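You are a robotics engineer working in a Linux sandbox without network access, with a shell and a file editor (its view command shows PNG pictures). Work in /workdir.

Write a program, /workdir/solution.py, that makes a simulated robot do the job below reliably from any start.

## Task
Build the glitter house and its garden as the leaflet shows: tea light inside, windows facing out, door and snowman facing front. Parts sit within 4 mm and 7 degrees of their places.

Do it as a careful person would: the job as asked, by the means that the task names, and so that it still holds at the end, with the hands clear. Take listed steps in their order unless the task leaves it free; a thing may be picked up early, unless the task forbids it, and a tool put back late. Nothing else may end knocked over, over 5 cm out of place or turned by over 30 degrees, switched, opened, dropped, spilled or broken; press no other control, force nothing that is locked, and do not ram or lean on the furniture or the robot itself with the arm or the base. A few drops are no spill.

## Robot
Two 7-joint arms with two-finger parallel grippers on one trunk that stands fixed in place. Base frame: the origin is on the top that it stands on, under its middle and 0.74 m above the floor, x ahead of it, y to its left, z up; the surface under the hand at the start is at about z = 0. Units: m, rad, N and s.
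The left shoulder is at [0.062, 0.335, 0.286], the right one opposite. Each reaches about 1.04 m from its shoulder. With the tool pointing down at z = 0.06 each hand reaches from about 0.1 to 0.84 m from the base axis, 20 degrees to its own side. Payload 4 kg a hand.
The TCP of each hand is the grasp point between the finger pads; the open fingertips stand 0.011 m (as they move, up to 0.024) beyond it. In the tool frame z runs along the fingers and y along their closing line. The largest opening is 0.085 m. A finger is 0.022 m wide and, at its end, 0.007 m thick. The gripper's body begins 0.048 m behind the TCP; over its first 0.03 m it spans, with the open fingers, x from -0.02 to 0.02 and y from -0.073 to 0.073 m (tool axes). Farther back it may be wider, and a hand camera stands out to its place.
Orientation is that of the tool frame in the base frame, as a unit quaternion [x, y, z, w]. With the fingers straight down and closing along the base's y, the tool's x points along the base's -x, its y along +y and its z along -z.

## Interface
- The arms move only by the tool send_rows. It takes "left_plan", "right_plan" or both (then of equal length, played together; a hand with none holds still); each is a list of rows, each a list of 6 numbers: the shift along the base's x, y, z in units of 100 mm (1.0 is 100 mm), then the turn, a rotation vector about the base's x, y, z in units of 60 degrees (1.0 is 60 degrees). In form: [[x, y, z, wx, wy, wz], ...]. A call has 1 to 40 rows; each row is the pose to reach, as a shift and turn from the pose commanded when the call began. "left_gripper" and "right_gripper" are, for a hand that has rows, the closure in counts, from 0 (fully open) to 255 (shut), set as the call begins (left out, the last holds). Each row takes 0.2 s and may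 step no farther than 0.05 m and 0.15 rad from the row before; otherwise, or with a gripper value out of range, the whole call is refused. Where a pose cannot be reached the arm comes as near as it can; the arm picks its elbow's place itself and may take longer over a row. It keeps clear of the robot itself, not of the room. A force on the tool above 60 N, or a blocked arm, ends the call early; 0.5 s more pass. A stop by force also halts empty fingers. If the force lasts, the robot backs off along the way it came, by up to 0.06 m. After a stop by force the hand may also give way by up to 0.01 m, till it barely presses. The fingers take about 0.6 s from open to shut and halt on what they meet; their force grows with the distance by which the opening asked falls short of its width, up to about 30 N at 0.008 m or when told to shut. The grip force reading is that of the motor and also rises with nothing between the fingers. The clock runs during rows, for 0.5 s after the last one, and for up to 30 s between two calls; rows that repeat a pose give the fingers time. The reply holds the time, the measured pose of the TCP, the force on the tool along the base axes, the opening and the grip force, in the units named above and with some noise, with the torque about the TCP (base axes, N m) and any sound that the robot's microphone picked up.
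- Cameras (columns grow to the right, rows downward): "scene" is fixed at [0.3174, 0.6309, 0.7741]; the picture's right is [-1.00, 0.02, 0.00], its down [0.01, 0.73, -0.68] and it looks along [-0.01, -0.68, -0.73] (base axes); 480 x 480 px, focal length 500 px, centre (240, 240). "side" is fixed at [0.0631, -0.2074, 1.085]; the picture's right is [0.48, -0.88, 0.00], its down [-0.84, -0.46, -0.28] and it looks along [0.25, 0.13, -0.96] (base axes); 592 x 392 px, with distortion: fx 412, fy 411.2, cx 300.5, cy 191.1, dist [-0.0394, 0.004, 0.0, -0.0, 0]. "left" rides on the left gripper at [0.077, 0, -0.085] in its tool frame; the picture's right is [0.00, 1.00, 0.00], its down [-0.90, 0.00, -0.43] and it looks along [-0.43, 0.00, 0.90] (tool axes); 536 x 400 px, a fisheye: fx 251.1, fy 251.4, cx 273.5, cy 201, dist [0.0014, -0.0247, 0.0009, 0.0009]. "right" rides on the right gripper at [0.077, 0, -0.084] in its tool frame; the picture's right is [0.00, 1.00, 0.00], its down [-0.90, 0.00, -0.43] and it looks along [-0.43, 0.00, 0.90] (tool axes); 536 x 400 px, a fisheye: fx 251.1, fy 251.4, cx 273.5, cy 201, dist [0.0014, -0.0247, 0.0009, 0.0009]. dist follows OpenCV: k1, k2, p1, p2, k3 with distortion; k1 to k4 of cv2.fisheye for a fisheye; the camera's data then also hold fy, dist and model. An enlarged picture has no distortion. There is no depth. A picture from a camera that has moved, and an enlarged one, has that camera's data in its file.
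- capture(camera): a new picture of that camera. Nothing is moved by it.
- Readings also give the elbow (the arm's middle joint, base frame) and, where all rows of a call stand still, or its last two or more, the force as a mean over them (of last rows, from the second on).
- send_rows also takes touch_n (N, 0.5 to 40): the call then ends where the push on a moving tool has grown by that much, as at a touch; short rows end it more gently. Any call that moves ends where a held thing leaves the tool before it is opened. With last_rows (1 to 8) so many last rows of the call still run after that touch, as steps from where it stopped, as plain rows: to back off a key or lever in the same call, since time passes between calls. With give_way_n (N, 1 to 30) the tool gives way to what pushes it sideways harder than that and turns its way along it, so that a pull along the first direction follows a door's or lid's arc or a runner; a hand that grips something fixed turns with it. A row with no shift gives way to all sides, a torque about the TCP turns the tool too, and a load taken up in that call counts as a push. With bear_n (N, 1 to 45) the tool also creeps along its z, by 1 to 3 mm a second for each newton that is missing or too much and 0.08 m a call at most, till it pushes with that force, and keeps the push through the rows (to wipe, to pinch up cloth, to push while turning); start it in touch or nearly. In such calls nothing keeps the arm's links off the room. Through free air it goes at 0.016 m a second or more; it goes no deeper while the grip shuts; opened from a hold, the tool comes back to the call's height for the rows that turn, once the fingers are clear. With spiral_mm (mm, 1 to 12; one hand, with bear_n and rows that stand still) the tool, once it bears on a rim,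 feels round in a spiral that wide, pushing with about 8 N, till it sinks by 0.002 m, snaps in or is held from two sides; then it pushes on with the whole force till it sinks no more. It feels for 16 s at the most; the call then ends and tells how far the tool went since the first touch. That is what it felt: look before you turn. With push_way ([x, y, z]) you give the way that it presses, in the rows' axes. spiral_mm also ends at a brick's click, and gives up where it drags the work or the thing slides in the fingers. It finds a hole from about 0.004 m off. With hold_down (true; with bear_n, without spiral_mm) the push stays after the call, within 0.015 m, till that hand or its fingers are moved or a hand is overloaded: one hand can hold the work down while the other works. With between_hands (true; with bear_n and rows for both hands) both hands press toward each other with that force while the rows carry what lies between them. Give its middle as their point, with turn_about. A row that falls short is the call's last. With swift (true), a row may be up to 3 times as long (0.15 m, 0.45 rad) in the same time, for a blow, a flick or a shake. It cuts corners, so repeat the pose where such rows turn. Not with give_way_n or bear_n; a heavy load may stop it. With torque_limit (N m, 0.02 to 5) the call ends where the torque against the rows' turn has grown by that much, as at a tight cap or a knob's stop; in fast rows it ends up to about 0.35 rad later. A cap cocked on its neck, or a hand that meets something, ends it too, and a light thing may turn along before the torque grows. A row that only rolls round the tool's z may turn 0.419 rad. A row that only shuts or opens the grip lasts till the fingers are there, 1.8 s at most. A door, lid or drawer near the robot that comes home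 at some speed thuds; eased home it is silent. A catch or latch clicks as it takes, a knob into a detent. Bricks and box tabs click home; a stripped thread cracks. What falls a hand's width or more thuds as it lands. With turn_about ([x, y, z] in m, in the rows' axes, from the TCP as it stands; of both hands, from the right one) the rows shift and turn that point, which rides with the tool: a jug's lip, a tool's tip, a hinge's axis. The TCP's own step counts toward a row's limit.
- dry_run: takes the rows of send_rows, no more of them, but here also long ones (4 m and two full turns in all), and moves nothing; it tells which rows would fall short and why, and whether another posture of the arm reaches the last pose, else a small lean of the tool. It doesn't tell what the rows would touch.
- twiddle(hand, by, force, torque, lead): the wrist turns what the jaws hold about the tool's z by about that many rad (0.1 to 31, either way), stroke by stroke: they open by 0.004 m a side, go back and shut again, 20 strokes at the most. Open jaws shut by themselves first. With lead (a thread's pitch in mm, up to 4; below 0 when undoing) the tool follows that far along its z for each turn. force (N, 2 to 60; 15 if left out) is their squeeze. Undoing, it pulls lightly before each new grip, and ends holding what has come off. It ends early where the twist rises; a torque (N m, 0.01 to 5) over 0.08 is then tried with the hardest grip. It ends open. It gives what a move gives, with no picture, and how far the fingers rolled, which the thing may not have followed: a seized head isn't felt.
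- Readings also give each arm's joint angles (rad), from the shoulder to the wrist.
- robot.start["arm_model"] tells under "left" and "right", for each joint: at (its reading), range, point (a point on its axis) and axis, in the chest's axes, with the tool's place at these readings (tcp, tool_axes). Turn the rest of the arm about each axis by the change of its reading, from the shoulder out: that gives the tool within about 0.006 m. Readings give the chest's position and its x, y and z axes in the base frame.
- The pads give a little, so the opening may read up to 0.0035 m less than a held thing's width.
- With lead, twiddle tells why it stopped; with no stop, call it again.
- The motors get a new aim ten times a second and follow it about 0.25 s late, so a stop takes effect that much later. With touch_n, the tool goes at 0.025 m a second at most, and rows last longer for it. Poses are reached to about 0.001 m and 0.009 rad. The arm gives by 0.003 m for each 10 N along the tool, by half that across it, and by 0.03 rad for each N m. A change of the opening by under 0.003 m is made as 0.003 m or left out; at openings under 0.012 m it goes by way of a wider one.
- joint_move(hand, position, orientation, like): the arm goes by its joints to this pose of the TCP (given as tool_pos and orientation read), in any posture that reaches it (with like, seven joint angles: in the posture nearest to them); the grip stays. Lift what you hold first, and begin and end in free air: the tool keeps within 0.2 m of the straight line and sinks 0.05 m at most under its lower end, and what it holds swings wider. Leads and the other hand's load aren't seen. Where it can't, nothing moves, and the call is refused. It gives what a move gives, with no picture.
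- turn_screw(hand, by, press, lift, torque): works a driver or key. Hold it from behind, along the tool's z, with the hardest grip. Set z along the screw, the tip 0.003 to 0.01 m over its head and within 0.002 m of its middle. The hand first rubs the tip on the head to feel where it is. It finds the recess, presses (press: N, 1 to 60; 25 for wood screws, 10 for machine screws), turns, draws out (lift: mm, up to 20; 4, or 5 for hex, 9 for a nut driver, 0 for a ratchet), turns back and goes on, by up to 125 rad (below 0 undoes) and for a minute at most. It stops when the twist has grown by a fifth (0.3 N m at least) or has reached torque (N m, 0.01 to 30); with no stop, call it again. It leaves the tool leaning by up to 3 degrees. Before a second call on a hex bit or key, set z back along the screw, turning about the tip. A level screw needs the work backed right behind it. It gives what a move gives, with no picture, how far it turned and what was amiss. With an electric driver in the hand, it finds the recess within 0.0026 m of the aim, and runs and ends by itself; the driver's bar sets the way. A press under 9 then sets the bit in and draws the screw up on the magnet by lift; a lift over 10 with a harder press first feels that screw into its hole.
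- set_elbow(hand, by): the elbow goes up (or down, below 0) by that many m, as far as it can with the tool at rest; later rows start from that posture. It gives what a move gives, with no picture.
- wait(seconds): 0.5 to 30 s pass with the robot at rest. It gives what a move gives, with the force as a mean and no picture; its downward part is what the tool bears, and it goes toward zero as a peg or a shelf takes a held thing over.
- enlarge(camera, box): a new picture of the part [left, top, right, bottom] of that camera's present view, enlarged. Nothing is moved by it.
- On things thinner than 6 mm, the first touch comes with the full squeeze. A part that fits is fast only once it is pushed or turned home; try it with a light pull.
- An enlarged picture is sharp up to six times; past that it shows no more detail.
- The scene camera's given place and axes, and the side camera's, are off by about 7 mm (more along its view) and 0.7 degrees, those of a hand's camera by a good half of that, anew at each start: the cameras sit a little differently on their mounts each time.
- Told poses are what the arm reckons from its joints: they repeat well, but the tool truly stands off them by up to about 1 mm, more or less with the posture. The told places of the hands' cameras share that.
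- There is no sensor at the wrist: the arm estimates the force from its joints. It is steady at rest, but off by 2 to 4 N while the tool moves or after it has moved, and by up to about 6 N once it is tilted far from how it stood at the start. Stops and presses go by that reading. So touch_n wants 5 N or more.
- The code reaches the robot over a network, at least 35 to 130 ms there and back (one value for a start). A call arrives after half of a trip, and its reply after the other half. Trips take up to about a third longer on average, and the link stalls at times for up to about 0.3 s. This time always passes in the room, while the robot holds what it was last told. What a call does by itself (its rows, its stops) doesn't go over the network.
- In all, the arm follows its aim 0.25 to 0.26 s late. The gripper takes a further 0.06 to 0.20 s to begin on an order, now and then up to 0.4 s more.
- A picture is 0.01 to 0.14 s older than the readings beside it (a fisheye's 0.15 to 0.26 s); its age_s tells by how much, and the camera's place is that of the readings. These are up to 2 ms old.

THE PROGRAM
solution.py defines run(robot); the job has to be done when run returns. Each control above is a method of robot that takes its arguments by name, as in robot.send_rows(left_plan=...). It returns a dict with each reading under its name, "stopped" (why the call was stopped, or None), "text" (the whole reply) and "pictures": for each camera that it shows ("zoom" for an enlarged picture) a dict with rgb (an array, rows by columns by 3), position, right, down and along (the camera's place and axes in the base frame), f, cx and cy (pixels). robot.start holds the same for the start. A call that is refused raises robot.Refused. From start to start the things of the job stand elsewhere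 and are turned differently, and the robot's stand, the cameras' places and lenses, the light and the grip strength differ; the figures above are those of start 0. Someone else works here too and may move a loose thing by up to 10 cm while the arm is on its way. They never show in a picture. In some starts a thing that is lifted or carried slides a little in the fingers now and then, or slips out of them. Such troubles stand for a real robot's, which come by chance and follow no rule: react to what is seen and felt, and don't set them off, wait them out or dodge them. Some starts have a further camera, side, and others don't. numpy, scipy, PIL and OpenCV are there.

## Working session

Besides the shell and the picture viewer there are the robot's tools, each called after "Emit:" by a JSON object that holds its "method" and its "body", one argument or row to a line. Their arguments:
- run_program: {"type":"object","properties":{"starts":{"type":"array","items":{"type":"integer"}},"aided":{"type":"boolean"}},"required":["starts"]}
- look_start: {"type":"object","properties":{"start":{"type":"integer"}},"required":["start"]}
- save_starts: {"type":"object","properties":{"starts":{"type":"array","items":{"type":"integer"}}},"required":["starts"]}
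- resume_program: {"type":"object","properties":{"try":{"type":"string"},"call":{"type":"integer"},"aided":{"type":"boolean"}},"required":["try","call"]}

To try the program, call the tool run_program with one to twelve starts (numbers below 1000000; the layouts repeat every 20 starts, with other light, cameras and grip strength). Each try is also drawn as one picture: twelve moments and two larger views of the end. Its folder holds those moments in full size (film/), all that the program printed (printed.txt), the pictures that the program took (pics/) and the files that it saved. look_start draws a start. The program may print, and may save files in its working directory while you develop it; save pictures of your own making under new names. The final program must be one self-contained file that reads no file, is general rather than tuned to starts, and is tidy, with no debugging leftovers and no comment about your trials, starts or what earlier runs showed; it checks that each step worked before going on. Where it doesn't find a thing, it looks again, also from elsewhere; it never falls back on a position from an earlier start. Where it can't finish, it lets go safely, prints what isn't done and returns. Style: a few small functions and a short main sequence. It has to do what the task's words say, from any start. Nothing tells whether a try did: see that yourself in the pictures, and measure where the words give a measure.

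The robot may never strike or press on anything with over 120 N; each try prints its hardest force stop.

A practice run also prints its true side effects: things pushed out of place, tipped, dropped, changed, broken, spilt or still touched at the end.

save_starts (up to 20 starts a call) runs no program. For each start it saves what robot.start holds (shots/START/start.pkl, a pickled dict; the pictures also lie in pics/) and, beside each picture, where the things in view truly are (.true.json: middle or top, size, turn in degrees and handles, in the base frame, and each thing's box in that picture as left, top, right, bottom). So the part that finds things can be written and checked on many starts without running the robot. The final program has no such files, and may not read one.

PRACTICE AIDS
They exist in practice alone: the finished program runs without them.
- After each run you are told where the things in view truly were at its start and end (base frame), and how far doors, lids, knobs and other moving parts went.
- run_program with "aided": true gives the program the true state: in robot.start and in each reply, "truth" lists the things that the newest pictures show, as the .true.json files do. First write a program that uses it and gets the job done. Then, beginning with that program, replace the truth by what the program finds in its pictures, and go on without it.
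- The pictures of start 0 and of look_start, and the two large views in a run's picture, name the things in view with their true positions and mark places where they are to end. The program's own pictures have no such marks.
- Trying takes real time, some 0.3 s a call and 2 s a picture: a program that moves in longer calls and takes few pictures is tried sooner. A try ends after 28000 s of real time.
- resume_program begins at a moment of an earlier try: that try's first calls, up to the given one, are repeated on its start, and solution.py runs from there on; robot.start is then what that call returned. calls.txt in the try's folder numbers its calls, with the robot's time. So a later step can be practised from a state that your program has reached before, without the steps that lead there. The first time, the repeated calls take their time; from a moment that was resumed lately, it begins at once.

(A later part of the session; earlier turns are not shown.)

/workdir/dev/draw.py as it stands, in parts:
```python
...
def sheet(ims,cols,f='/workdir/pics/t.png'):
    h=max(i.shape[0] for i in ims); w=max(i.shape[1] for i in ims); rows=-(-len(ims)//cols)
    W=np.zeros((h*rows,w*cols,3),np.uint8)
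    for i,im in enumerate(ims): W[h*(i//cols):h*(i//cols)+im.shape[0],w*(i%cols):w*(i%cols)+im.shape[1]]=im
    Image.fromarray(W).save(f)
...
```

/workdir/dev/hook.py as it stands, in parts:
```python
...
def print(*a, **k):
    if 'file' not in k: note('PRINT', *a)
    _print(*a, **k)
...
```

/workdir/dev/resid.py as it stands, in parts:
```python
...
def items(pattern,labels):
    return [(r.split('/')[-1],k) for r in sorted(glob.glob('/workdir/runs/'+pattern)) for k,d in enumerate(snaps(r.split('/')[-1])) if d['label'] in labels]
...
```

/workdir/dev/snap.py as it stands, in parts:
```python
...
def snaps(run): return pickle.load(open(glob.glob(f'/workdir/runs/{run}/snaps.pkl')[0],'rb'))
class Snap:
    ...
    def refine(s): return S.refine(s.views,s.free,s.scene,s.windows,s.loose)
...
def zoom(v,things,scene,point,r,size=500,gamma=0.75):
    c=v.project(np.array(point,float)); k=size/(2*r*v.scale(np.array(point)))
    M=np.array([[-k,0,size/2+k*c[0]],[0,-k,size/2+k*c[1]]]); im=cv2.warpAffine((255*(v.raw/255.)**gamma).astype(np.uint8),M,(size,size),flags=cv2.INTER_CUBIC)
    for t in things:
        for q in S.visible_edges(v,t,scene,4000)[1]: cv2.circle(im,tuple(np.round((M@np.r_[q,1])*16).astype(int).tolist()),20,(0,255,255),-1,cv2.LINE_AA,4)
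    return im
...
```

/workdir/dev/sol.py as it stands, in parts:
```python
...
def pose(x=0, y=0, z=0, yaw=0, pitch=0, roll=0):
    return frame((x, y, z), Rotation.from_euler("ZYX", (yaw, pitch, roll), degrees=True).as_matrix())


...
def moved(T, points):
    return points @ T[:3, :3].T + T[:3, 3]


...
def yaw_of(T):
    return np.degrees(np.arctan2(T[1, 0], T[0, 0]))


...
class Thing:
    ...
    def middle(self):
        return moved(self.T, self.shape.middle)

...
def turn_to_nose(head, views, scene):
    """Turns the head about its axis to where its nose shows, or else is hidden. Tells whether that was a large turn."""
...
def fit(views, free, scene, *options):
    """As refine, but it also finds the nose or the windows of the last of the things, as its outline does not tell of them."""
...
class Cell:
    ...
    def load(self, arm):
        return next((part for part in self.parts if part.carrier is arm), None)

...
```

Emit:
{"method": "run_program", "body": {
  "starts": [300,301,302,303,304,305,306,307,308,309,314,316],
  "aided": false
}}

```text
start 300: the program ran to its end; ended at 1301 s after 668 calls; force stops 0; side effects: none; picture: runs/055_start300/film.png
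truly, at the start (base frame, m): snowy base middle [0.369, -0.046, 0.013], turned -99.0 degrees; battery tea light middle [0.305, 0.155, 0.037], turned 0.0 degrees; door wall middle [0.365, 0.303, 0.066], turned -84.0 degrees; back wall middle [0.421, 0.309, 0.066], turned -84.0 degrees; side wall middle [0.381, 0.192, 0.042], turned -84.0 degrees; side wall middle [0.433, 0.198, 0.042], turned -84.0 degrees; house roof middle [0.394, -0.459, 0.049], turned 74.0 degrees; green tree half middle [0.234, -0.289, 0.057], turned -82.0 degrees; teal tree half middle [0.345, -0.274, 0.057], turned -82.0 degrees; green tree half middle [0.29, -0.282, 0.057], turned -82.0 degrees; teal tree half middle [0.401, -0.267, 0.057], turned -82.0 degrees; picket fence middle [0.255, 0.291, 0.029], turned -84.0 degrees; picket fence middle [0.31, 0.297, 0.029], turned -84.0 degrees; snowman body middle [0.125, -0.416, 0.025], turned 94.0 degrees; snowman head middle [0.143, -0.38, 0.012], turned 93.0 degrees; street lamp middle [0.265, -0.442, 0.053], turned -82.0 degrees
truly, at the end (base frame, m): snowy base middle [0.369, -0.046, 0.013], turned -99.0 degrees; battery tea light middle [0.401, -0.052, 0.04], turned 39.0 degrees; door wall middle [0.364, -0.046, 0.067], turned -99.0 degrees; back wall middle [0.435, -0.058, 0.067], turned 81.0 degrees; side wall middle [0.408, -0.01, 0.043], turned 171.0 degrees; side wall middle [0.394, -0.094, 0.043], turned -9.0 degrees; house roof middle [0.401, -0.052, 0.115], turned -99.0 degrees; green tree half middle [0.425, 0.046, 0.058], turned -100.0 degrees; teal tree half middle [0.425, 0.046, 0.058], turned -9.0 degrees; green tree half middle [0.387, -0.151, 0.058], turned -99.0 degrees; teal tree half middle [0.386, -0.151, 0.058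], turned -9.0 degrees; picket fence middle [0.288, -0.112, 0.03], turned -99.0 degrees; picket fence middle [0.313, 0.042, 0.03], turned 81.0 degrees; snowman body middle [0.352, 0.03, 0.034], turned -46.0 degrees; snowman head middle [0.352, 0.03, 0.064], turned -99.0 degrees; street lamp middle [0.33, -0.109, 0.054], turned 81.0 degrees

start 301: the program ran to its end; ended at 1240 s after 667 calls; force stops 0; side effects: none; picture: runs/055_start301/film.png
truly, at the start (base frame, m): snowy base middle [0.318, -0.05, 0.013], turned -80.0 degrees; battery tea light middle [0.241, 0.166, 0.037], turned 134.0 degrees; door wall middle [0.324, 0.295, 0.066], turned -90.0 degrees; back wall middle [0.38, 0.295, 0.066], turned -90.0 degrees; side wall middle [0.328, 0.183, 0.042], turned -90.0 degrees; side wall middle [0.38, 0.183, 0.042], turned -90.0 degrees; house roof middle [0.373, -0.46, 0.049], turned 58.0 degrees; green tree half middle [0.193, -0.271, 0.057], turned -91.0 degrees; teal tree half middle [0.305, -0.274, 0.057], turned -91.0 degrees; green tree half middle [0.249, -0.272, 0.057], turned -91.0 degrees; teal tree half middle [0.361, -0.275, 0.057], turned -91.0 degrees; picket fence middle [0.213, 0.295, 0.029], turned -90.0 degrees; picket fence middle [0.268, 0.295, 0.029], turned -90.0 degrees; snowman body middle [0.064, -0.448, 0.025], turned -97.0 degrees; snowman head middle [0.428, -0.383, 0.012], turned 94.0 degrees; street lamp middle [0.2, -0.427, 0.053], turned -91.0 degrees
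truly, at the end (base frame, m): snowy base middle [0.318, -0.05, 0.013], turned -80.0 degrees; battery tea light middle [0.349, -0.045, 0.04], turned -142.0 degrees; door wall middle [0.312, -0.052, 0.067], turned -80.0 degrees; back wall middle [0.381, -0.039, 0.067], turned 100.0 degrees; side wall middle [0.341, -0.003, 0.043], turned -171.0 degrees; side wall middle [0.356, -0.087, 0.043], turned 10.0 degrees; house roof middle [0.349, -0.045, 0.115], turned -80.0 degrees; green tree half middle [0.34, 0.055, 0.058], turned -80.0 degrees; teal tree half middle [0.34, 0.055, 0.058], turned 9.0 degrees; green tree half middle [0.368, -0.143, 0.058], turned -80.0 degrees; teal tree half middle [0.368, -0.143, 0.058], turned 9.0 degrees; picket fence middle [0.262, -0.139, 0.03], turned -80.0 degrees; picket fence middle [0.235, 0.014, 0.03], turned -80.0 degrees; snowman body middle [0.275, 0.016, 0.034], turned 131.0 degrees; snowman head middle [0.275, 0.015, 0.064], turned -86.0 degrees; street lamp middle [0.302, -0.122, 0.054], turned -81.0 degrees

start 302: the program ran to its end; ended at 1198 s after 658 calls; force stops 0; side effects: none; picture: runs/055_start302/film.png
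truly, at the start (base frame, m): snowy base middle [0.327, 0.003, 0.013], turned -79.0 degrees; battery tea light middle [0.231, 0.228, 0.037], turned 44.0 degrees; door wall middle [0.378, 0.347, 0.066], turned -98.0 degrees; back wall middle [0.433, 0.339, 0.066], turned -98.0 degrees; side wall middle [0.366, 0.235, 0.042], turned -98.0 degrees; side wall middle [0.417, 0.228, 0.042], turned -98.0 degrees; house roof middle [0.391, -0.422, 0.049], turned 148.0 degrees; green tree half middle [0.24, -0.23, 0.057], turned -90.0 degrees; teal tree half middle [0.352, -0.231, 0.057], turned -90.0 degrees; green tree half middle [0.296, -0.23, 0.057], turned -90.0 degrees; teal tree half middle [0.408, -0.231, 0.057], turned -90.0 degrees; picket fence middle [0.268, 0.363, 0.029], turned -98.0 degrees; picket fence middle [0.323, 0.355, 0.029], turned -98.0 degrees; snowman body middle [0.523, -0.25, 0.025], turned 102.0 degrees; snowman head middle [0.512, -0.312, 0.012], turned -81.0 degrees; street lamp middle [0.249, -0.386, 0.053], turned -90.0 degrees
truly, at the end (base frame, m): snowy base middle [0.327, 0.003, 0.013], turned -79.0 degrees; battery tea light middle [0.358, 0.01, 0.04], turned -159.0 degrees; door wall middle [0.32, 0.002, 0.066], turned -79.0 degrees; back wall middle [0.391, 0.015, 0.067], turned 101.0 degrees; side wall middle [0.35, 0.051, 0.043], turned -169.0 degrees; side wall middle [0.367, -0.032, 0.043], turned 11.0 degrees; house roof middle [0.36, 0.009, 0.115], turned -79.0 degrees; green tree half middle [0.347, 0.109, 0.058], turned -79.0 degrees; teal tree half middle [0.347, 0.109, 0.058], turned 11.0 degrees; green tree half middle [0.381, -0.088, 0.058], turned -79.0 degrees; teal tree half middle [0.38, -0.088, 0.058],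 turned 11.0 degrees; picket fence middle [0.274, -0.087, 0.03], turned -79.0 degrees; picket fence middle [0.244, 0.066, 0.03], turned -79.0 degrees; snowman body middle [0.284, 0.068, 0.034], turned 4.0 degrees; snowman head middle [0.284, 0.068, 0.064], turned -79.0 degrees; street lamp middle [0.314, -0.069, 0.054], turned -79.0 degrees

start 303: the program ran to its end; ended at 1243 s after 644 calls; force stops 0; side effects: none; picture: runs/055_start303/film.png
truly, at the start (base frame, m): snowy base middle [0.37, -0.002, 0.013], turned -91.0 degrees; battery tea light middle [0.279, 0.19, 0.037], turned -97.0 degrees; door wall middle [0.384, 0.344, 0.066], turned -91.0 degrees; back wall middle [0.44, 0.344, 0.066], turned -91.0 degrees; side wall middle [0.386, 0.232, 0.042], turned -91.0 degrees; side wall middle [0.438, 0.232, 0.042], turned -91.0 degrees; house roof middle [0.396, -0.37, 0.059], turned -132.0 degrees; green tree half middle [0.253, -0.227, 0.057], turned -90.0 degrees; teal tree half middle [0.365, -0.227, 0.057], turned -90.0 degrees; green tree half middle [0.309, -0.227, 0.057], turned -90.0 degrees; teal tree half middle [0.421, -0.227, 0.057], turned -90.0 degrees; picket fence middle [0.273, 0.346, 0.029], turned -91.0 degrees; picket fence middle [0.328, 0.345, 0.029], turned -91.0 degrees; snowman body middle [0.066, -0.192, 0.025], turned -136.0 degrees; snowman head middle [0.169, -0.153, 0.015], turned 36.0 degrees; street lamp middle [0.263, -0.383, 0.053], turned -90.0 degrees
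truly, at the end (base frame, m): snowy base middle [0.37, -0.002, 0.013], turned -91.0 degrees; battery tea light middle [0.402, -0.003, 0.04], turned -42.0 degrees; door wall middle [0.364, -0.002, 0.067], turned -91.0 degrees; back wall middle [0.434, -0.004, 0.067], turned 89.0 degrees; side wall middle [0.403, 0.039, 0.043], turned 179.0 degrees; side wall middle [0.401, -0.046, 0.043], turned -1.0 degrees; house roof middle [0.402, -0.003, 0.115], turned -91.0 degrees; green tree half middle [0.412, 0.097, 0.058], turned -91.0 degrees; teal tree half middle [0.412, 0.097, 0.058], turned -1.0 degrees; green tree half middle [0.402, -0.103, 0.058], turned -91.0 degrees; teal tree half middle [0.402, -0.103, 0.058], turned -1.0 degrees; picket fence middle [0.299, -0.079, 0.03], turned -91.0 degrees; picket fence middle [0.302, 0.077, 0.03], turned -91.0 degrees; snowman body middle [0.342, 0.07, 0.034], turned -138.0 degrees; snowman head middle [0.342, 0.07, 0.064], turned -91.0 degrees; street lamp middle [0.341, -0.07, 0.054], turned -91.0 degrees

start 304: the program ran to its end; ended at 1141 s after 619 calls; force stops 0; side effects: none; picture: runs/055_start304/film.png
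truly, at the start (base frame, m): snowy base middle [0.333, 0.0, 0.013], turned -85.0 degrees; battery tea light middle [0.273, 0.197, 0.037], turned 42.0 degrees; door wall middle [0.37, 0.352, 0.066], turned -89.0 degrees; back wall middle [0.426, 0.353, 0.066], turned -89.0 degrees; side wall middle [0.376, 0.24, 0.042], turned -89.0 degrees; side wall middle [0.428, 0.241, 0.042], turned -89.0 degrees; house roof middle [0.416, -0.409, 0.049], turned 122.0 degrees; green tree half middle [0.267, -0.216, 0.057], turned -93.0 degrees; teal tree half middle [0.379, -0.223, 0.057], turned -93.0 degrees; green tree half middle [0.323, -0.219, 0.057], turned -93.0 degrees; teal tree half middle [0.435, -0.226, 0.057], turned -93.0 degrees; picket fence middle [0.259, 0.349, 0.029], turned -89.0 degrees; picket fence middle [0.314, 0.35, 0.029], turned -89.0 degrees; snowman body middle [0.151, -0.147, 0.025], turned 31.0 degrees; snowman head middle [0.176, -0.201, 0.012], turned -99.0 degrees; street lamp middle [0.269, -0.373, 0.053], turned -93.0 degrees
truly, at the end (base frame, m): snowy base middle [0.333, 0.0, 0.013], turned -85.0 degrees; battery tea light middle [0.365, 0.002, 0.04], turned 122.0 degrees; door wall middle [0.327, -0.001, 0.067], turned -85.0 degrees; back wall middle [0.397, 0.005, 0.067], turned 95.0 degrees; side wall middle [0.361, 0.045, 0.043], turned -175.0 degrees; side wall middle [0.368, -0.04, 0.043], turned 5.0 degrees; house roof middle [0.365, 0.002, 0.115], turned -85.0 degrees; green tree half middle [0.364, 0.102, 0.058], turned -85.0 degrees; teal tree half middle [0.365, 0.103, 0.058], turned 4.0 degrees; green tree half middle [0.375, -0.097, 0.058], turned -85.0 degrees; teal tree half middle [0.375, -0.097, 0.058], turned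 4.0 degrees; picket fence middle [0.269, -0.084, 0.03], turned -85.0 degrees; picket fence middle [0.257, 0.071, 0.03], turned -85.0 degrees; snowman body middle [0.297, 0.069, 0.034], turned 124.0 degrees; snowman head middle [0.297, 0.069, 0.064], turned -83.0 degrees; street lamp middle [0.311, -0.071, 0.054], turned 5.0 degrees

start 305: the program ran to its end; ended at 1264 s after 680 calls; force stops 0; side effects: none; picture: runs/055_start305/film.png
truly, at the start (base frame, m): snowy base middle [0.353, 0.016, 0.013], turned -99.0 degrees; battery tea light middle [0.283, 0.233, 0.037], turned 90.0 degrees; door wall middle [0.374, 0.345, 0.066], turned -90.0 degrees; back wall middle [0.43, 0.345, 0.066], turned -90.0 degrees; side wall middle [0.378, 0.233, 0.042], turned -90.0 degrees; side wall middle [0.43, 0.233, 0.042], turned -90.0 degrees; house roof middle [0.429, -0.421, 0.049], turned -56.0 degrees; green tree half middle [0.253, -0.227, 0.057], turned -90.0 degrees; teal tree half middle [0.365, -0.227, 0.057], turned -90.0 degrees; green tree half middle [0.309, -0.227, 0.057], turned -90.0 degrees; teal tree half middle [0.421, -0.227, 0.057], turned -90.0 degrees; picket fence middle [0.263, 0.345, 0.029], turned -90.0 degrees; picket fence middle [0.318, 0.345, 0.029], turned -90.0 degrees; snowman body middle [0.479, -0.235, 0.015], turned -84.0 degrees; snowman head middle [0.182, -0.188, 0.015], turned -5.0 degrees; street lamp middle [0.263, -0.383, 0.053], turned -90.0 degrees
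truly, at the end (base frame, m): snowy base middle [0.353, 0.016, 0.013], turned -99.0 degrees; battery tea light middle [0.384, 0.01, 0.04], turned 138.0 degrees; door wall middle [0.347, 0.016, 0.067], turned -99.0 degrees; back wall middle [0.418, 0.006, 0.067], turned 81.0 degrees; side wall middle [0.391, 0.053, 0.043], turned 171.0 degrees; side wall middle [0.378, -0.031, 0.043], turned -9.0 degrees; house roof middle [0.385, 0.011, 0.115], turned -99.0 degrees; green tree half middle [0.408, 0.109, 0.058], turned -99.0 degrees; teal tree half middle [0.407, 0.109, 0.058], turned -9.0 degrees; green tree half middle [0.371, -0.088, 0.058], turned -99.0 degrees; teal tree half middle [0.371, -0.089, 0.058], turned -9.0 degrees; picket fence middle [0.271, -0.051, 0.03], turned -99.0 degrees; picket fence middle [0.295, 0.103, 0.03], turned -99.0 degrees; snowman body middle [0.334, 0.092, 0.034], turned 45.0 degrees; snowman head middle [0.334, 0.092, 0.064], turned -98.0 degrees; street lamp middle [0.314, -0.047, 0.054], turned -10.0 degrees
snowman body: stopped in row 27 (right hand): the held thing left the tool; the commanded pose is now the measured one

start 306: the program ran to its end; ended at 1144 s after 633 calls; force stops 0; side effects: none; picture: runs/055_start306/film.png
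truly, at the start (base frame, m): snowy base middle [0.325, 0.008, 0.013], turned -91.0 degrees; battery tea light middle [0.26, 0.236, 0.037], turned -171.0 degrees; door wall middle [0.383, 0.338, 0.066], turned -92.0 degrees; back wall middle [0.439, 0.335, 0.066], turned -92.0 degrees; side wall middle [0.382, 0.226, 0.042], turned -92.0 degrees; side wall middle [0.434, 0.223, 0.042], turned -92.0 degrees; house roof middle [0.44, -0.347, 0.049], turned -151.0 degrees; green tree half middle [0.247, -0.227, 0.057], turned -90.0 degrees; teal tree half middle [0.359, -0.226, 0.057], turned -90.0 degrees; green tree half middle [0.303, -0.226, 0.057], turned -90.0 degrees; teal tree half middle [0.415, -0.226, 0.057], turned -90.0 degrees; picket fence middle [0.272, 0.342, 0.029], turned -92.0 degrees; picket fence middle [0.327, 0.34, 0.029], turned -92.0 degrees; snowman body middle [0.263, -0.452, 0.025], turned -135.0 degrees; snowman head middle [0.345, -0.168, 0.015], turned 124.0 degrees; street lamp middle [0.258, -0.382, 0.053], turned -90.0 degrees
truly, at the end (base frame, m): snowy base middle [0.325, 0.008, 0.013], turned -91.0 degrees; battery tea light middle [0.357, 0.007, 0.04], turned 150.0 degrees; door wall middle [0.318, 0.008, 0.066], turned -91.0 degrees; back wall middle [0.39, 0.007, 0.067], turned 89.0 degrees; side wall middle [0.357, 0.05, 0.043], turned 179.0 degrees; side wall middle [0.356, -0.035, 0.043], turned 0.0 degrees; house roof middle [0.357, 0.007, 0.115], turned -91.0 degrees; green tree half middle [0.366, 0.107, 0.058], turned -91.0 degrees; teal tree half middle [0.366, 0.107, 0.058], turned 0.0 degrees; green tree half middle [0.358, -0.093, 0.058], turned -91.0 degrees; teal tree half middle [0.358, -0.093, 0.058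], turned 0.0 degrees; picket fence middle [0.254, -0.069, 0.03], turned 89.0 degrees; picket fence middle [0.256, 0.086, 0.03], turned -91.0 degrees; snowman body middle [0.296, 0.08, 0.034], turned -36.0 degrees; snowman head middle [0.296, 0.08, 0.064], turned -93.0 degrees; street lamp middle [0.296, -0.06, 0.054], turned -1.0 degrees

start 307: the program ran to its end; ended at 1380 s after 707 calls; force stops 0; side effects: none; picture: runs/055_start307/film.png
truly, at the start (base frame, m): snowy base middle [0.309, 0.018, 0.013], turned -90.0 degrees; battery tea light middle [0.258, 0.213, 0.037], turned 19.0 degrees; door wall middle [0.367, 0.351, 0.066], turned -86.0 degrees; back wall middle [0.423, 0.355, 0.066], turned -86.0 degrees; side wall middle [0.378, 0.24, 0.042], turned -86.0 degrees; side wall middle [0.43, 0.243, 0.042], turned -86.0 degrees; house roof middle [0.404, -0.351, 0.059], turned -152.0 degrees; green tree half middle [0.253, -0.227, 0.057], turned -90.0 degrees; teal tree half middle [0.365, -0.227, 0.057], turned -90.0 degrees; green tree half middle [0.309, -0.227, 0.057], turned -90.0 degrees; teal tree half middle [0.421, -0.227, 0.057], turned -90.0 degrees; picket fence middle [0.256, 0.344, 0.029], turned -86.0 degrees; picket fence middle [0.311, 0.348, 0.029], turned -86.0 degrees; snowman body middle [0.285, -0.443, 0.025], turned 152.0 degrees; snowman head middle [0.178, -0.4, 0.015], turned 128.0 degrees; street lamp middle [0.263, -0.383, 0.053], turned -90.0 degrees
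truly, at the end (base frame, m): snowy base middle [0.309, 0.018, 0.013], turned -90.0 degrees; battery tea light middle [0.341, 0.017, 0.04], turned -21.0 degrees; door wall middle [0.304, 0.018, 0.067], turned -90.0 degrees; back wall middle [0.373, 0.017, 0.067], turned 90.0 degrees; side wall middle [0.341, 0.06, 0.043], turned 180.0 degrees; side wall middle [0.341, -0.025, 0.043], turned 0.0 degrees; house roof middle [0.341, 0.017, 0.115], turned -90.0 degrees; green tree half middle [0.35, 0.117, 0.058], turned -90.0 degrees; teal tree half middle [0.349, 0.117, 0.058], turned 0.0 degrees; green tree half middle [0.343, -0.083, 0.058], turned -91.0 degrees; teal tree half middle [0.342, -0.083, 0.058], turned 0.0 degrees; picket fence middle [0.239, -0.06, 0.03], turned -91.0 degrees; picket fence middle [0.24, 0.096, 0.03], turned -90.0 degrees; snowman body middle [0.28, 0.09, 0.034], turned 24.0 degrees; snowman head middle [0.28, 0.09, 0.064], turned -90.0 degrees; street lamp middle [0.281, -0.051, 0.054], turned 0.0 degrees
left green tree half: stopped in row 4 (left hand): the held thing left the tool; the commanded pose is now the measured one

start 308: the program ran to its end; ended at 1208 s after 644 calls; force stops 0; side effects: none; picture: runs/055_start308/film.png
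truly, at the start (base frame, m): snowy base middle [0.348, 0.043, 0.013], turned -81.0 degrees; battery tea light middle [0.247, 0.281, 0.037], turned 158.0 degrees; door wall middle [0.378, 0.389, 0.066], turned -95.0 degrees; back wall middle [0.433, 0.384, 0.066], turned -95.0 degrees; side wall middle [0.371, 0.277, 0.042], turned -95.0 degrees; side wall middle [0.423, 0.272, 0.042], turned -95.0 degrees; house roof middle [0.36, -0.355, 0.049], turned -86.0 degrees; green tree half middle [0.249, -0.183, 0.057], turned -86.0 degrees; teal tree half middle [0.361, -0.176, 0.057], turned -86.0 degrees; green tree half middle [0.305, -0.18, 0.057], turned -86.0 degrees; teal tree half middle [0.417, -0.172, 0.057], turned -86.0 degrees; picket fence middle [0.267, 0.399, 0.029], turned -95.0 degrees; picket fence middle [0.322, 0.394, 0.029], turned -95.0 degrees; snowman body middle [0.157, -0.094, 0.025], turned -70.0 degrees; snowman head middle [0.194, -0.016, 0.015], turned -27.0 degrees; street lamp middle [0.269, -0.338, 0.053], turned -86.0 degrees
truly, at the end (base frame, m): snowy base middle [0.348, 0.043, 0.013], turned -81.0 degrees; battery tea light middle [0.38, 0.048, 0.04], turned -108.0 degrees; door wall middle [0.342, 0.042, 0.067], turned -81.0 degrees; back wall middle [0.413, 0.054, 0.067], turned 99.0 degrees; side wall middle [0.373, 0.09, 0.043], turned -171.0 degrees; side wall middle [0.386, 0.006, 0.043], turned 9.0 degrees; house roof middle [0.38, 0.048, 0.115], turned -80.0 degrees; green tree half middle [0.372, 0.148, 0.058], turned -81.0 degrees; teal tree half middle [0.372, 0.148, 0.058], turned 9.0 degrees; green tree half middle [0.397, -0.05, 0.058], turned -81.0 degrees; teal tree half middle [0.397, -0.05, 0.058], turned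 9.0 degrees; picket fence middle [0.291, -0.046, 0.03], turned 99.0 degrees; picket fence middle [0.266, 0.109, 0.03], turned -81.0 degrees; snowman body middle [0.307, 0.109, 0.034], turned -1.0 degrees; snowman head middle [0.307, 0.109, 0.064], turned -80.0 degrees; street lamp middle [0.331, -0.028, 0.054], turned -81.0 degrees

start 309: the program ran to its end; ended at 1099 s after 617 calls; force stops 0; side effects: none; picture: runs/055_start309/film.png
truly, at the start (base frame, m): snowy base middle [0.309, -0.108, 0.013], turned -74.0 degrees; battery tea light middle [0.231, 0.114, 0.037], turned -104.0 degrees; door wall middle [0.372, 0.246, 0.066], turned -94.0 degrees; back wall middle [0.428, 0.242, 0.066], turned -94.0 degrees; side wall middle [0.367, 0.134, 0.042], turned -94.0 degrees; side wall middle [0.419, 0.13, 0.042], turned -94.0 degrees; house roof middle [0.457, -0.455, 0.049], turned -164.0 degrees; green tree half middle [0.253, -0.327, 0.057], turned -90.0 degrees; teal tree half middle [0.365, -0.327, 0.057], turned -90.0 degrees; green tree half middle [0.309, -0.327, 0.057], turned -90.0 degrees; teal tree half middle [0.421, -0.327, 0.057], turned -90.0 degrees; picket fence middle [0.261, 0.254, 0.029], turned -94.0 degrees; picket fence middle [0.316, 0.25, 0.029], turned -94.0 degrees; snowman body middle [0.181, -0.497, 0.025], turned 82.0 degrees; snowman head middle [0.468, -0.303, 0.015], turned 121.0 degrees; street lamp middle [0.263, -0.483, 0.053], turned -90.0 degrees
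truly, at the end (base frame, m): snowy base middle [0.309, -0.108, 0.013], turned -74.0 degrees; battery tea light middle [0.34, -0.099, 0.04], turned -66.0 degrees; door wall middle [0.303, -0.11, 0.067], turned -74.0 degrees; back wall middle [0.371, -0.091, 0.067], turned 106.0 degrees; side wall middle [0.328, -0.059, 0.043], turned -164.0 degrees; side wall middle [0.351, -0.141, 0.043], turned 16.0 degrees; house roof middle [0.341, -0.1, 0.115], turned -74.0 degrees; green tree half middle [0.32, -0.001, 0.058], turned -74.0 degrees; teal tree half middle [0.32, -0.001, 0.058], turned 16.0 degrees; green tree half middle [0.369, -0.195, 0.058], turned -74.0 degrees; teal tree half middle [0.369, -0.195, 0.058], turned 16.0 degrees; picket fence middle [0.263, -0.202, 0.03], turned -74.0 degrees; picket fence middle [0.22, -0.053, 0.03], turned 106.0 degrees; snowman body middle [0.26, -0.048, 0.034], turned -91.0 degrees; snowman head middle [0.26, -0.047, 0.064], turned -74.0 degrees; street lamp middle [0.301, -0.181, 0.054], turned 106.0 degrees

start 314: the program ran to its end; ended at 1323 s after 691 calls; force stops 0; side effects: none; picture: runs/055_start314/film.png
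truly, at the start (base frame, m): snowy base middle [0.25, -0.08, 0.013], turned -84.0 degrees; battery tea light middle [0.231, 0.146, 0.037], turned 10.0 degrees; door wall middle [0.324, 0.245, 0.066], turned -90.0 degrees; back wall middle [0.38, 0.245, 0.066], turned -90.0 degrees; side wall middle [0.328, 0.133, 0.042], turned -90.0 degrees; side wall middle [0.38, 0.133, 0.042], turned -90.0 degrees; house roof middle [0.446, -0.391, 0.049], turned 92.0 degrees; green tree half middle [0.203, -0.327, 0.057], turned -90.0 degrees; teal tree half middle [0.315, -0.327, 0.057], turned -90.0 degrees; green tree half middle [0.259, -0.327, 0.057], turned -90.0 degrees; teal tree half middle [0.371, -0.327, 0.057], turned -90.0 degrees; picket fence middle [0.213, 0.245, 0.029], turned -90.0 degrees; picket fence middle [0.268, 0.245, 0.029], turned -90.0 degrees; snowman body middle [0.286, -0.557, 0.025], turned -141.0 degrees; snowman head middle [0.067, -0.411, 0.015], turned 43.0 degrees; street lamp middle [0.213, -0.483, 0.053], turned -90.0 degrees
truly, at the end (base frame, m): snowy base middle [0.25, -0.08, 0.013], turned -84.0 degrees; battery tea light middle [0.282, -0.077, 0.04], turned 54.0 degrees; door wall middle [0.244, -0.082, 0.067], turned -84.0 degrees; back wall middle [0.314, -0.073, 0.067], turned 96.0 degrees; side wall middle [0.277, -0.035, 0.043], turned -174.0 degrees; side wall middle [0.286, -0.119, 0.043], turned 6.0 degrees; house roof middle [0.282, -0.077, 0.115], turned -83.0 degrees; green tree half middle [0.279, 0.023, 0.058], turned -84.0 degrees; teal tree half middle [0.279, 0.023, 0.058], turned 6.0 degrees; green tree half middle [0.294, -0.176, 0.058], turned -84.0 degrees; teal tree half middle [0.294, -0.177, 0.058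], turned 6.0 degrees; picket fence middle [0.189, -0.165, 0.03], turned -84.0 degrees; picket fence middle [0.172, -0.01, 0.03], turned -84.0 degrees; snowman body middle [0.212, -0.012, 0.034], turned -86.0 degrees; snowman head middle [0.213, -0.012, 0.064], turned -84.0 degrees; street lamp middle [0.23, -0.151, 0.054], turned 96.0 degrees

start 316: the program ran to its end; ended at 1394 s after 755 calls; force stops 0; side effects: none; picture: runs/055_start316/film.png
truly, at the start (base frame, m): snowy base middle [0.251, 0.078, 0.013], turned -93.0 degrees; battery tea light middle [0.155, 0.3, 0.037], turned -134.0 degrees; door wall middle [0.274, 0.445, 0.066], turned -90.0 degrees; back wall middle [0.33, 0.445, 0.066], turned -90.0 degrees; side wall middle [0.278, 0.333, 0.042], turned -90.0 degrees; side wall middle [0.33, 0.333, 0.042], turned -90.0 degrees; house roof middle [0.351, -0.276, 0.049], turned -32.0 degrees; green tree half middle [0.153, -0.127, 0.057], turned -90.0 degrees; teal tree half middle [0.265, -0.127, 0.057], turned -90.0 degrees; green tree half middle [0.209, -0.127, 0.057], turned -90.0 degrees; teal tree half middle [0.321, -0.127, 0.057], turned -90.0 degrees; picket fence middle [0.163, 0.445, 0.029], turned -90.0 degrees; picket fence middle [0.218, 0.445, 0.029], turned -90.0 degrees; snowman body middle [0.033, -0.251, 0.025], turned -125.0 degrees; snowman head middle [0.249, -0.348, 0.015], turned 20.0 degrees; street lamp middle [0.163, -0.283, 0.053], turned -90.0 degrees
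truly, at the end (base frame, m): snowy base middle [0.252, 0.079, 0.013], turned -94.0 degrees; battery tea light middle [0.284, 0.077, 0.04], turned -156.0 degrees; door wall middle [0.245, 0.079, 0.066], turned -94.0 degrees; back wall middle [0.318, 0.075, 0.067], turned 86.0 degrees; side wall middle [0.286, 0.119, 0.043], turned 176.0 degrees; side wall middle [0.281, 0.034, 0.043], turned -3.0 degrees; house roof middle [0.284, 0.077, 0.115], turned -94.0 degrees; green tree half middle [0.298, 0.176, 0.058], turned -94.0 degrees; teal tree half middle [0.299, 0.176, 0.058], turned -4.0 degrees; green tree half middle [0.279, -0.023, 0.058], turned -94.0 degrees; teal tree half middle [0.279, -0.023, 0.058], turned -3.0 degrees; picket fence middle [0.177, 0.005, 0.03], turned 86.0 degrees; picket fence middle [0.187, 0.161, 0.03], turned 86.0 degrees; snowman body middle [0.227, 0.153, 0.034], turned -131.0 degrees; snowman head middle [0.227, 0.153, 0.064], turned -95.0 degrees; street lamp middle [0.219, 0.013, 0.054], turned 86.0 degrees
snowman body: the arm fell short
```

```bash
cd /workdir; grep "snowman head" runs/054_start241/log.txt | cut -c1-230; echo; for r in runs/054_*; do echo -n "${r#runs/054_start} "; grep "measure.*snowman head" $r/log.txt | grep -o " y[-0-9.]*/[-0-9]*" | tr '\n' ' '; grep "inspect snowman head" $r/log.txt | grep -o " y[-0-9.]*/[-0-9]*" | tr '\n' ' ' | sed 's/^/ | /'; echo; done
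```

```text
  51   74.5 spot #1 snowman head 0.43 [411.3, -377.9, 9.4, -65.9, 71.2, -102.8]
  77  161.4 fit_closely #8 examine snowman head 0.79 1v True col 0.82 [412.8, -375.7, 5.6, 99.4, -2.6, 117.2] true[1.4, -2.7, 3.4] y94.0/108 t82/78.1
  80  169.8 fit_closely #9 examine snowman head 0.85 2v True col 0.82 [412.5, -378.9, 10.1, 102.2, 8.1, 111.7] true[1.2, -0.4, -0.2] y94.0/93 t82/81.9
 514  933.2 choose snowman head right on table lean 22/60 grip [3.0, 1.0, 35.0]
 517  945.8 #94 check snowman head 0.78 d[0.3, 0.3, 0.1, -0.1, 0.1, 0.0] true[1.2, -0.2, -0.6] y94.0/94 t82/81.8
 521  952.0 pick snowman head
 529  968.8 #95 measure snowman head 0.78 d[0.1, 0.4, 1.2, -0.5, -1.0, 0.0] true[1.7, 0.1, 0.0] y-81.0/-83 t1/1.4 seat[-0.2, 0.5, 44.1, -0.6, -1.3, 0.2]
 532  973.0 #96 measure snowman head 0.81 d[-0.5, -0.6, -0.2, -0.2, -0.2, -0.0] true[0.9, -0.2, 0.3] y-81.0/-82 t0/0.2 seat[0.1, -0.6, 7.8, 0.0, -0.2, -0.2]
 536  978.1 #97 measure snowman head 0.83 d[-0.4, 0.3, 0.2, -0.2, -0.2, 0.0] true[1.1, -0.4, -0.3] y-81.0/-83 t0/0.3 seat[-1.0, 0.3, 0.4, -0.3, -0.2, -0.2]
 540  983.4 #98 measure snowman head 0.85 d[0.3, -0.3, 0.3, 0.1, 0.2, 0.0] true[1.3, 0.0, -0.6] y-81.0/-84 t0/0.2 seat[-0.7, -0.0, 0.7, -0.1, 0.1, -0.2]
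 540  983.4 place snowman head
 546  999.1 choose snowman head left on snowman body lean 15/15 grip [-0.0, -0.0, 33.0]
 549 1006.6 #99 check snowman head 0.85 d[1.4, 2.2, -0.5, 0.1, 0.1, -0.0] true[-1.0, 1.1, -0.1] y-81.0/-82 t0/0.2
 553 1012.7 pick snowman head
 561 1024.9 #101 measure base 0.98 true[0.0, 1.8, -0.7] | snowman body 0.89 true[-0.4, 1.5, 0.4] | snowman head 0.91 d[1.3, 0.5, 0.4, -0.2, 0.0, -0.0] true[0.1, 1.4, 0.3] y-79.0/-80 t0/0.2 seat[1.4, 1.3, 52.7, 0.1, 0.4, 0.3]
 564 1028.2 #102 measure base 0.97 true[0.0, 1.7, -0.6] | snowman body 0.87 true[-0.3, 1.3, 0.6] | snowman head 0.90 d[-0.3, 0.0, -0.6, 0.2, -0.4, -0.0] true[-0.6, 1.0, 0.8] y-83.0/-80 t0/0.6 seat[0.0, 0.3, 16.4, -0.0, -0.5, 0.1]
 568 1032.9 #103 measure base 0.96 true[-0.2, 1.7, -0.7] | snowman body 0.83 true[-0.3, 1.2, 0.5] | snowman head 0.89 d[-0.1, -0.3, 0.1, 0.1, 0.2, -0.0] true[-0.2, 1.3, 0.1] y-84.0/-80 t0/0.1 seat[0.1, -0.1, -0.0, 0.2, 0.2, -0.0]
 572 1037.8 #104 measure base 0.96 true[-0.0, 1.7, -0.7] | snowman body 0.85 true[-0.2, 1.2, 0.5] | snowman head 0.93 d[0.1, -0.1, 0.0, -0.2, -0.0, -0.0] true[-0.1, 1.4, 0.1] y-84.0/-83 t0/0.1 seat[0.1, -0.1, -0.0, -0.0, -0.0, -3.
 572 1037.8 place snowman head
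 572 1037.8 install snowman head DONE
 651 1189.7 #117 inspect snowman head 0.81 d[0.0, -0.7, -0.5, -0.5, -0.4, 0.0] true[1.7, 1.7, 0.7] y-84.0/-80 t0/0.7

240  y-164.0/-154  y-164.0/-165  y-165.0/-166  y-165.0/-167  y-165.0/-166  y-100.0/-99  y-100.0/-99  y-101.0/-99  y-101.0/-99  |  y-101.0/-99  y-101.0/32 
241  y-81.0/-83  y-81.0/-82  y-81.0/-83  y-81.0/-84  y-79.0/-80  y-83.0/-80  y-84.0/-80  y-84.0/-83  |  y-84.0/-80 
242  y-25.0/-5  y-25.0/-26  y-25.0/-26  y-25.0/-26  y-25.0/-25  y-78.0/-78  y-78.0/-78  y-78.0/-79  y-78.0/-79  |  y-78.0/-78  y-78.0/20 
243  y-90.0/-91  y-91.0/-91  y-92.0/-91  y-92.0/-91  |  y-92.0/-91 
244  y-81.0/-85  y-83.0/-85  y-85.0/-85  y-85.0/-84  |  y-85.0/-85 
245  y-98.0/-99  y-98.0/-99  y-98.0/-99  y-98.0/-99  |  y-98.0/-99  y-98.0/-154  y-98.0/-99 
246  y-89.0/-91  y-90.0/-91  y-90.0/-91  y-90.0/-91  |  y-90.0/-91  y-90.0/-148 
247  y-90.0/-90  y-89.0/-90  y-90.0/-90  y-90.0/-91  |  y-90.0/-90  y-90.0/-148 
248  y-75.0/-81  y-75.0/-75  y-81.0/-81  y-82.0/-81  y-83.0/-81  |  y-83.0/-81  y-83.0/-146 
249  y-75.0/-74  y-75.0/-74  y-74.0/-74  y-74.0/-74  |  y-74.0/-74 
256  y-93.0/-93  y-96.0/-92  y-96.0/-93  y-96.0/-94  |  y-95.0/-93  y-95.0/-84 
276  y-93.0/-93  y-94.0/-93  y-94.0/-93  y-94.0/-94  |  y-94.0/-93 
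```

```bash
cd /workdir/dev; cat > nose_data.py <<'EOF'
from snap import *
import glob,pickle
out=[]
for d in sorted(glob.glob('/workdir/runs/0[2345]*/snaps.pkl'))[::-1]:
    run=d.split('/')[-2]
    try: qs=snaps(run)
    except Exception: continue
    for k,q in enumerate(qs):
        if q['free'][-1][0]=='snowman head' and q['label'] in('measure','check','inspect') and q.get('truth'):
            t=[x for x in q['truth'] if x['name']=='snowman head']
            if t and t[0]['tilt']<8: out.append((run,k,q,t[0]['yaw']))
    snaps.cache_clear()
pickle.dump(out,open('/tmp/noses.pkl','wb')); print(len(out),len({o[0] for o in out}))
EOF
python3 nose_data.py; cat > nose_view.py <<'EOF'
from snap import *
ims=[]
for run,k in [('054_start241',99),('054_start241',101),('054_start241',102),('054_start241',103),('054_start256',105)]:
    s=Snap(run,k); h=s.by['snowman head']; S.fit(s.views,s.free,s.scene,s.windows,s.loose); print(run,k,round(S.yaw_of(h.T),1))
    ims+=[zoom(v,[h],s.scene,h.middle(),26,400) for v in s.views]
sheet(ims,3)
EOF
python3 nose_view.py; grep -n "def sheet" -A6 draw.py
```

```text
580 79
054_start241 99 -81.8
054_start241 101 -76.2
054_start241 102 -79.4
054_start241 103 -83.4
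054_start256 105 -93.2
14:def sheet(ims,cols,f='/workdir/pics/t.png'):
15-    h=max(i.shape[0] for i in ims); w=max(i.shape[1] for i in ims); rows=-(-len(ims)//cols)
16-    W=np.zeros((h*rows,w*cols,3),np.uint8)
17-    for i,im in enumerate(ims): W[h*(i//cols):h*(i//cols)+im.shape[0],w*(i%cols):w*(i%cols)+im.shape[1]]=im
18-    Image.fromarray(W).save(f)
19-def load(f):
20-    p=json.load(open(f.replace('.png','.json'))); p['rgb']=np.array(Image.open(f).convert('RGB')); return p
```

View /workdir/pics/t.png

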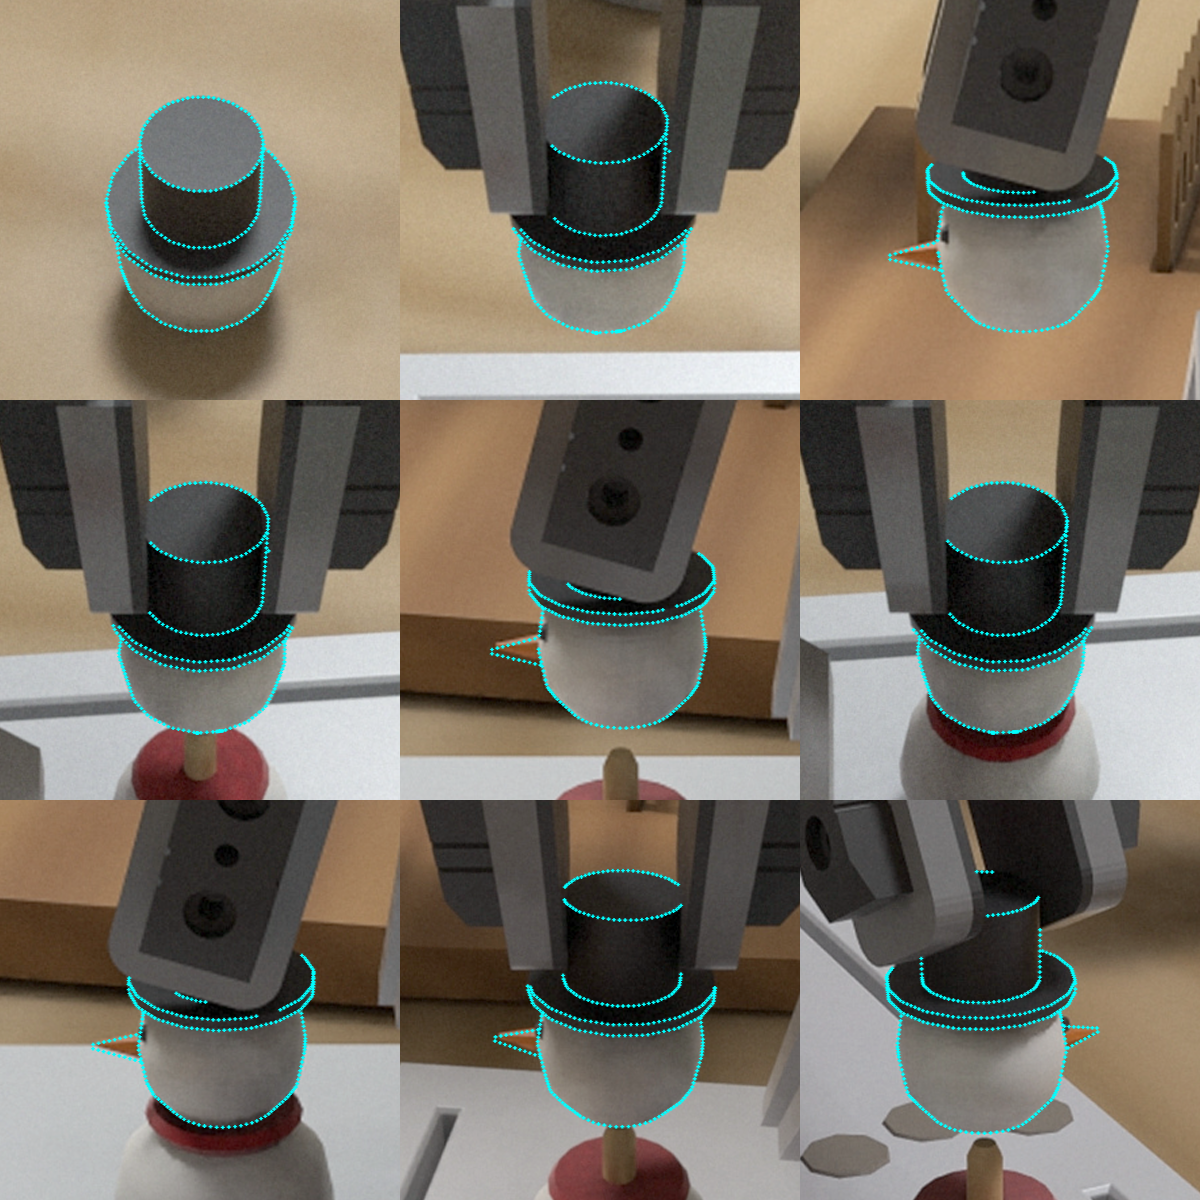

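```bash
cd /workdir/dev; cat > nose_eval.py <<'EOF'
import os; os.environ['OMP_NUM_THREADS']='1'; os.environ['OPENBLAS_NUM_THREADS']='1'
import snap as SN
from snap import *
import pickle
from multiprocessing import Pool
D=[d for d in pickle.load(open('/tmp/noses.pkl','rb')) if d[2]['label']=='measure' and len(d[2]['free'])==3]
def prep(i):
    run,k,q,yaw=D[i]; SN.snaps=lambda r:{k:q}
    s=Snap(run,k); h=s.by['snowman head']; S.fit(s.views,s.free,s.scene,S.NEAR,s.loose)
    e0=(S.yaw_of(h.T)-yaw+180)%360-180
    q2=dict(q,things=[(t.name,t.T,t.carrier.name if t.carrier else None) for t in s.scene],views=[{**{a:b for a,b in v.items() if a!='axes'},'told':w.told,'mount':w.mount,'local':w.local} for v,w in zip(q['views'],s.views)])
    S.refine(s.views,[(h,(1,1,1,2,2,8))],s.scene,(1.5,1,0.6))
    e1=(S.yaw_of(h.T)-yaw+180)%360-180
    return (run,k,q2,yaw),e0,e1
if __name__=='__main__':
    R=Pool(2).map(prep,range(len(D)))
    pickle.dump([r[0] for r in R],open('/tmp/noses2.pkl','wb'))
    E=np.array([r[1:] for r in R]); print(len(E),'mean',E.mean(0).round(2),'pct',np.percentile(np.abs(E),(50,80,90,97,100),axis=0).T.round(1))
    for r in sorted(R,key=lambda r:-max(abs(r[1]),abs(r[2])))[:22]: print(r[0][:2],round(r[1],1),round(r[2],1))
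EOF
time timeout 560 python3 nose_eval.py
```

```text
378 mean [0.69 0.35] pct [[ 0.8  1.9  2.9  3.9 10.2]
 [ 1.   1.8  2.6  4.5 13.1]]
('027_start131', 126) -10.2 -13.1
('052_start230', 166) 10.2 9.6
('026_start113', 121) 5.1 6.7
('029_start151', 98) -4.2 -6.3
('052_start230', 165) 5.9 5.4
('024_start98', 112) 4.6 5.5
('022_start36', 156) 5.1 5.3
('027_start138', 154) 2.9 5.2
('026_start113', 120) 2.9 5.2
('024_start81', 103) 3.8 4.9
('054_start241', 102) 3.6 4.8
('026_start102', 108) 4.5 4.5
('039_start208', 151) -3.9 -4.5
('054_start241', 101) 2.8 4.2
('022_start21', 102) 4.2 2.4
('038_start173', 110) 3.6 4.1
('052_start238', 117) 3.6 4.1
('038_start181', 114) 2.8 4.0
('027_start131', 128) 4.0 3.1
('038_start173', 109) 3.5 4.0
('038_start173', 106) 3.6 3.9
('038_start170', 107) 3.9 2.2
real	3m41.251s
user	7m0.775s
sys	0m11.911s
```

```bash
cd /workdir/dev; cat > nose_eval2.py <<'EOF'
import os; os.environ['OMP_NUM_THREADS']='1'; os.environ['OPENBLAS_NUM_THREADS']='1'
import snap as SN
from snap import *
import pickle
from multiprocessing import Pool
D=pickle.load(open('/tmp/noses2.pkl','rb'))
HS=(7.4,7.6,7.8,8.0,8.2)
def one(i):
    run,k,q,yaw=D[i]; SN.snaps=lambda r:{k:q}
    s=Snap(run,k); h=s.by['snowman head']; T=h.T; es=[]
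    for H in HS:
        S.NOSE_HEIGHT=H; h.T=T; S.turn_to_nose(h,s.views,s.scene); es.append((S.yaw_of(h.T)-yaw+180)%360-180)
    true=S.pose(*T[:3,3],yaw); geo=[]
    for v in s.views:
        e=S.moved(S.inv(true),v.T[:3,3]); geo+= [np.degrees(np.arctan2(e[0],-e[1])),np.degrees(np.arctan2(e[2],np.hypot(*e[:2])))]
    return es,geo
if __name__=='__main__':
    R=Pool(2).map(one,range(len(D))); E=np.array([r[0] for r in R]); G=np.array([r[1] for r in R])
    pickle.dump((E,G),open('/tmp/noses3.pkl','wb'))
    for H,e in zip(HS,E.T): print(H,e.mean().round(2),np.percentile(np.abs(e),(50,80,90,97,100)).round(1))
    az=np.where(np.abs(G[:,0])<np.abs(G[:,2]),G[:,0],G[:,2])
    for lo in range(-180,180,30):
        m=(az>=lo)&(az<lo+30)
        if m.any(): print(lo,m.sum(),E[m].mean(0).round(1),E[m].std(0).round(1))
EOF
time timeout 560 python3 nose_eval2.py
```

```text
7.4 0.24 [ 1.5  2.5  3.1  4.6 10.2]
7.6 0.56 [ 0.9  1.7  2.2  3.4 44.7]
7.8 0.69 [ 0.8  1.9  2.9  3.9 10.2]
8.0 0.86 [ 1.3  3.   3.9  5.6 10.2]
8.2 1.01 [ 2.2  4.4  5.6  7.1 10.2]
-120 24 [ 3.4  1.6  0.2 -1.4 -3.3] [1.5 1.  1.1 1.  1.2]
-90 41 [ 2.6  2.9  1.   0.1 -0.8] [1.9 6.8 1.9 2.2 2.6]
-60 40 [ 1.3  0.7  0.1 -0.7 -1.5] [1.5 1.  0.9 1.1 1.6]
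-30 83 [ 0.8  0.2 -0.3 -0.8 -1.3] [1.1 0.8 0.6 0.7 0.9]
0 22 [-1.1 -0.5  0.2  0.4  0.8] [0.7 0.6 0.7 0.9 1.3]
30 45 [-1.8 -0.8  0.2  1.   2. ] [1.8 1.8 1.9 2.1 2.3]
60 61 [-1.1  0.3  1.7  3.1  4.4] [1.2 1.2 1.3 1.5 1.8]
90 62 [-0.8  0.5  1.9  3.3  4.7] [1.8 1.6 1.5 1.6 1.7]
real	0m49.688s
user	1m24.486s
sys	0m9.034s
```

```bash
cd /workdir/dev; python3 - <<'EOF'
import pickle,numpy as np
E,G=pickle.load(open('/tmp/noses3.pkl','rb')); e=np.where(np.abs(E[:,1]-E[:,2])<9,(E[:,1]+E[:,2])/2,E[:,2])
D=pickle.load(open('/tmp/noses2.pkl','rb'))
def c(az,el):
    az,el=np.radians(az),np.radians(el); dx,dy=np.sin(az)*np.cos(el),-np.cos(az)*np.cos(el); return np.minimum(1,dx**2+8*np.maximum(0,dy)**2)
own,oth=c(G[:,0],G[:,1]),c(G[:,2],G[:,3])
for name,m in(('own',own),('best',np.minimum(own,oth))):
    for lo in(0,.2,.4,.6,.8):
        k=(m>=lo)&(m<lo+.2+(lo>.7)); print(name,lo,k.sum(),e[k].mean().round(1),np.percentile(np.abs(e[k]),(50,90,100)).round(1))
for i in np.argsort(-np.abs(e))[:16]: print(D[i][:2],e[i].round(1),G[i].round(),own[i].round(2),oth[i].round(2))
EOF
```

```text
own 0 149 0.5 [ 0.7  2.3 10.2]
own 0.2 74 0.1 [ 0.6  1.3 10.2]
own 0.4 23 0.3 [0.7 1.5 2.4]
own 0.6 12 1.1 [1.2 2.6 2.8]
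own 0.8 120 0.9 [0.9 2.7 4.6]
best 0 199 0.4 [ 0.6  1.7 10.2]
best 0.2 56 0.3 [ 0.6  1.4 10.2]
best 0.4 29 0.5 [0.7 2.  2.5]
best 0.6 40 1.2 [1.1 2.7 4.1]
best 0.8 54 1.2 [1.1 3.2 4.6]
('052_start230', 166) 10.2 [ -89.   59. -135.   28.] 0.26 1.0
('027_start131', 126) -10.2 [42. 86. 86. 21.] 0.0 0.87
('052_start230', 165) 5.9 [ -90.   59. -141.   20.] 0.26 1.0
('026_start113', 121) 4.6 [172.  60.  99.  27.] 1.0 0.92
('024_start98', 112) 4.1 [160.  48.  82.  35.] 1.0 0.66
('022_start36', 156) 4.1 [ 103.   35. -177.   35.] 0.91 1.0
('039_start208', 151) -3.9 [101.  60. -32.  21.] 0.31 0.24
('029_start151', 98) -3.7 [68. 85. 88. 22.] 0.01 0.86
('022_start21', 102) 3.7 [130.  60.  91.  26.] 0.98 0.81
('038_start173', 110) 3.6 [-117.   83.   91.   27.] 0.04 0.79
('026_start102', 108) 3.5 [-175.   60.   90.   25.] 1.0 0.82
('027_start131', 128) 3.5 [51. 86. 90. 27.] 0.0 0.8
('038_start170', 102) 3.5 [ 145.   58. -108.   27.] 1.0 1.0
('038_start170', 107) 3.4 [130.  58.  78.  33.] 1.0 0.68
('022_start21', 103) 3.2 [131.  60.  94.  27.] 1.0 0.82
('052_start230', 167) 3.2 [ -89.   59. -130.   31.] 0.27 1.0
```

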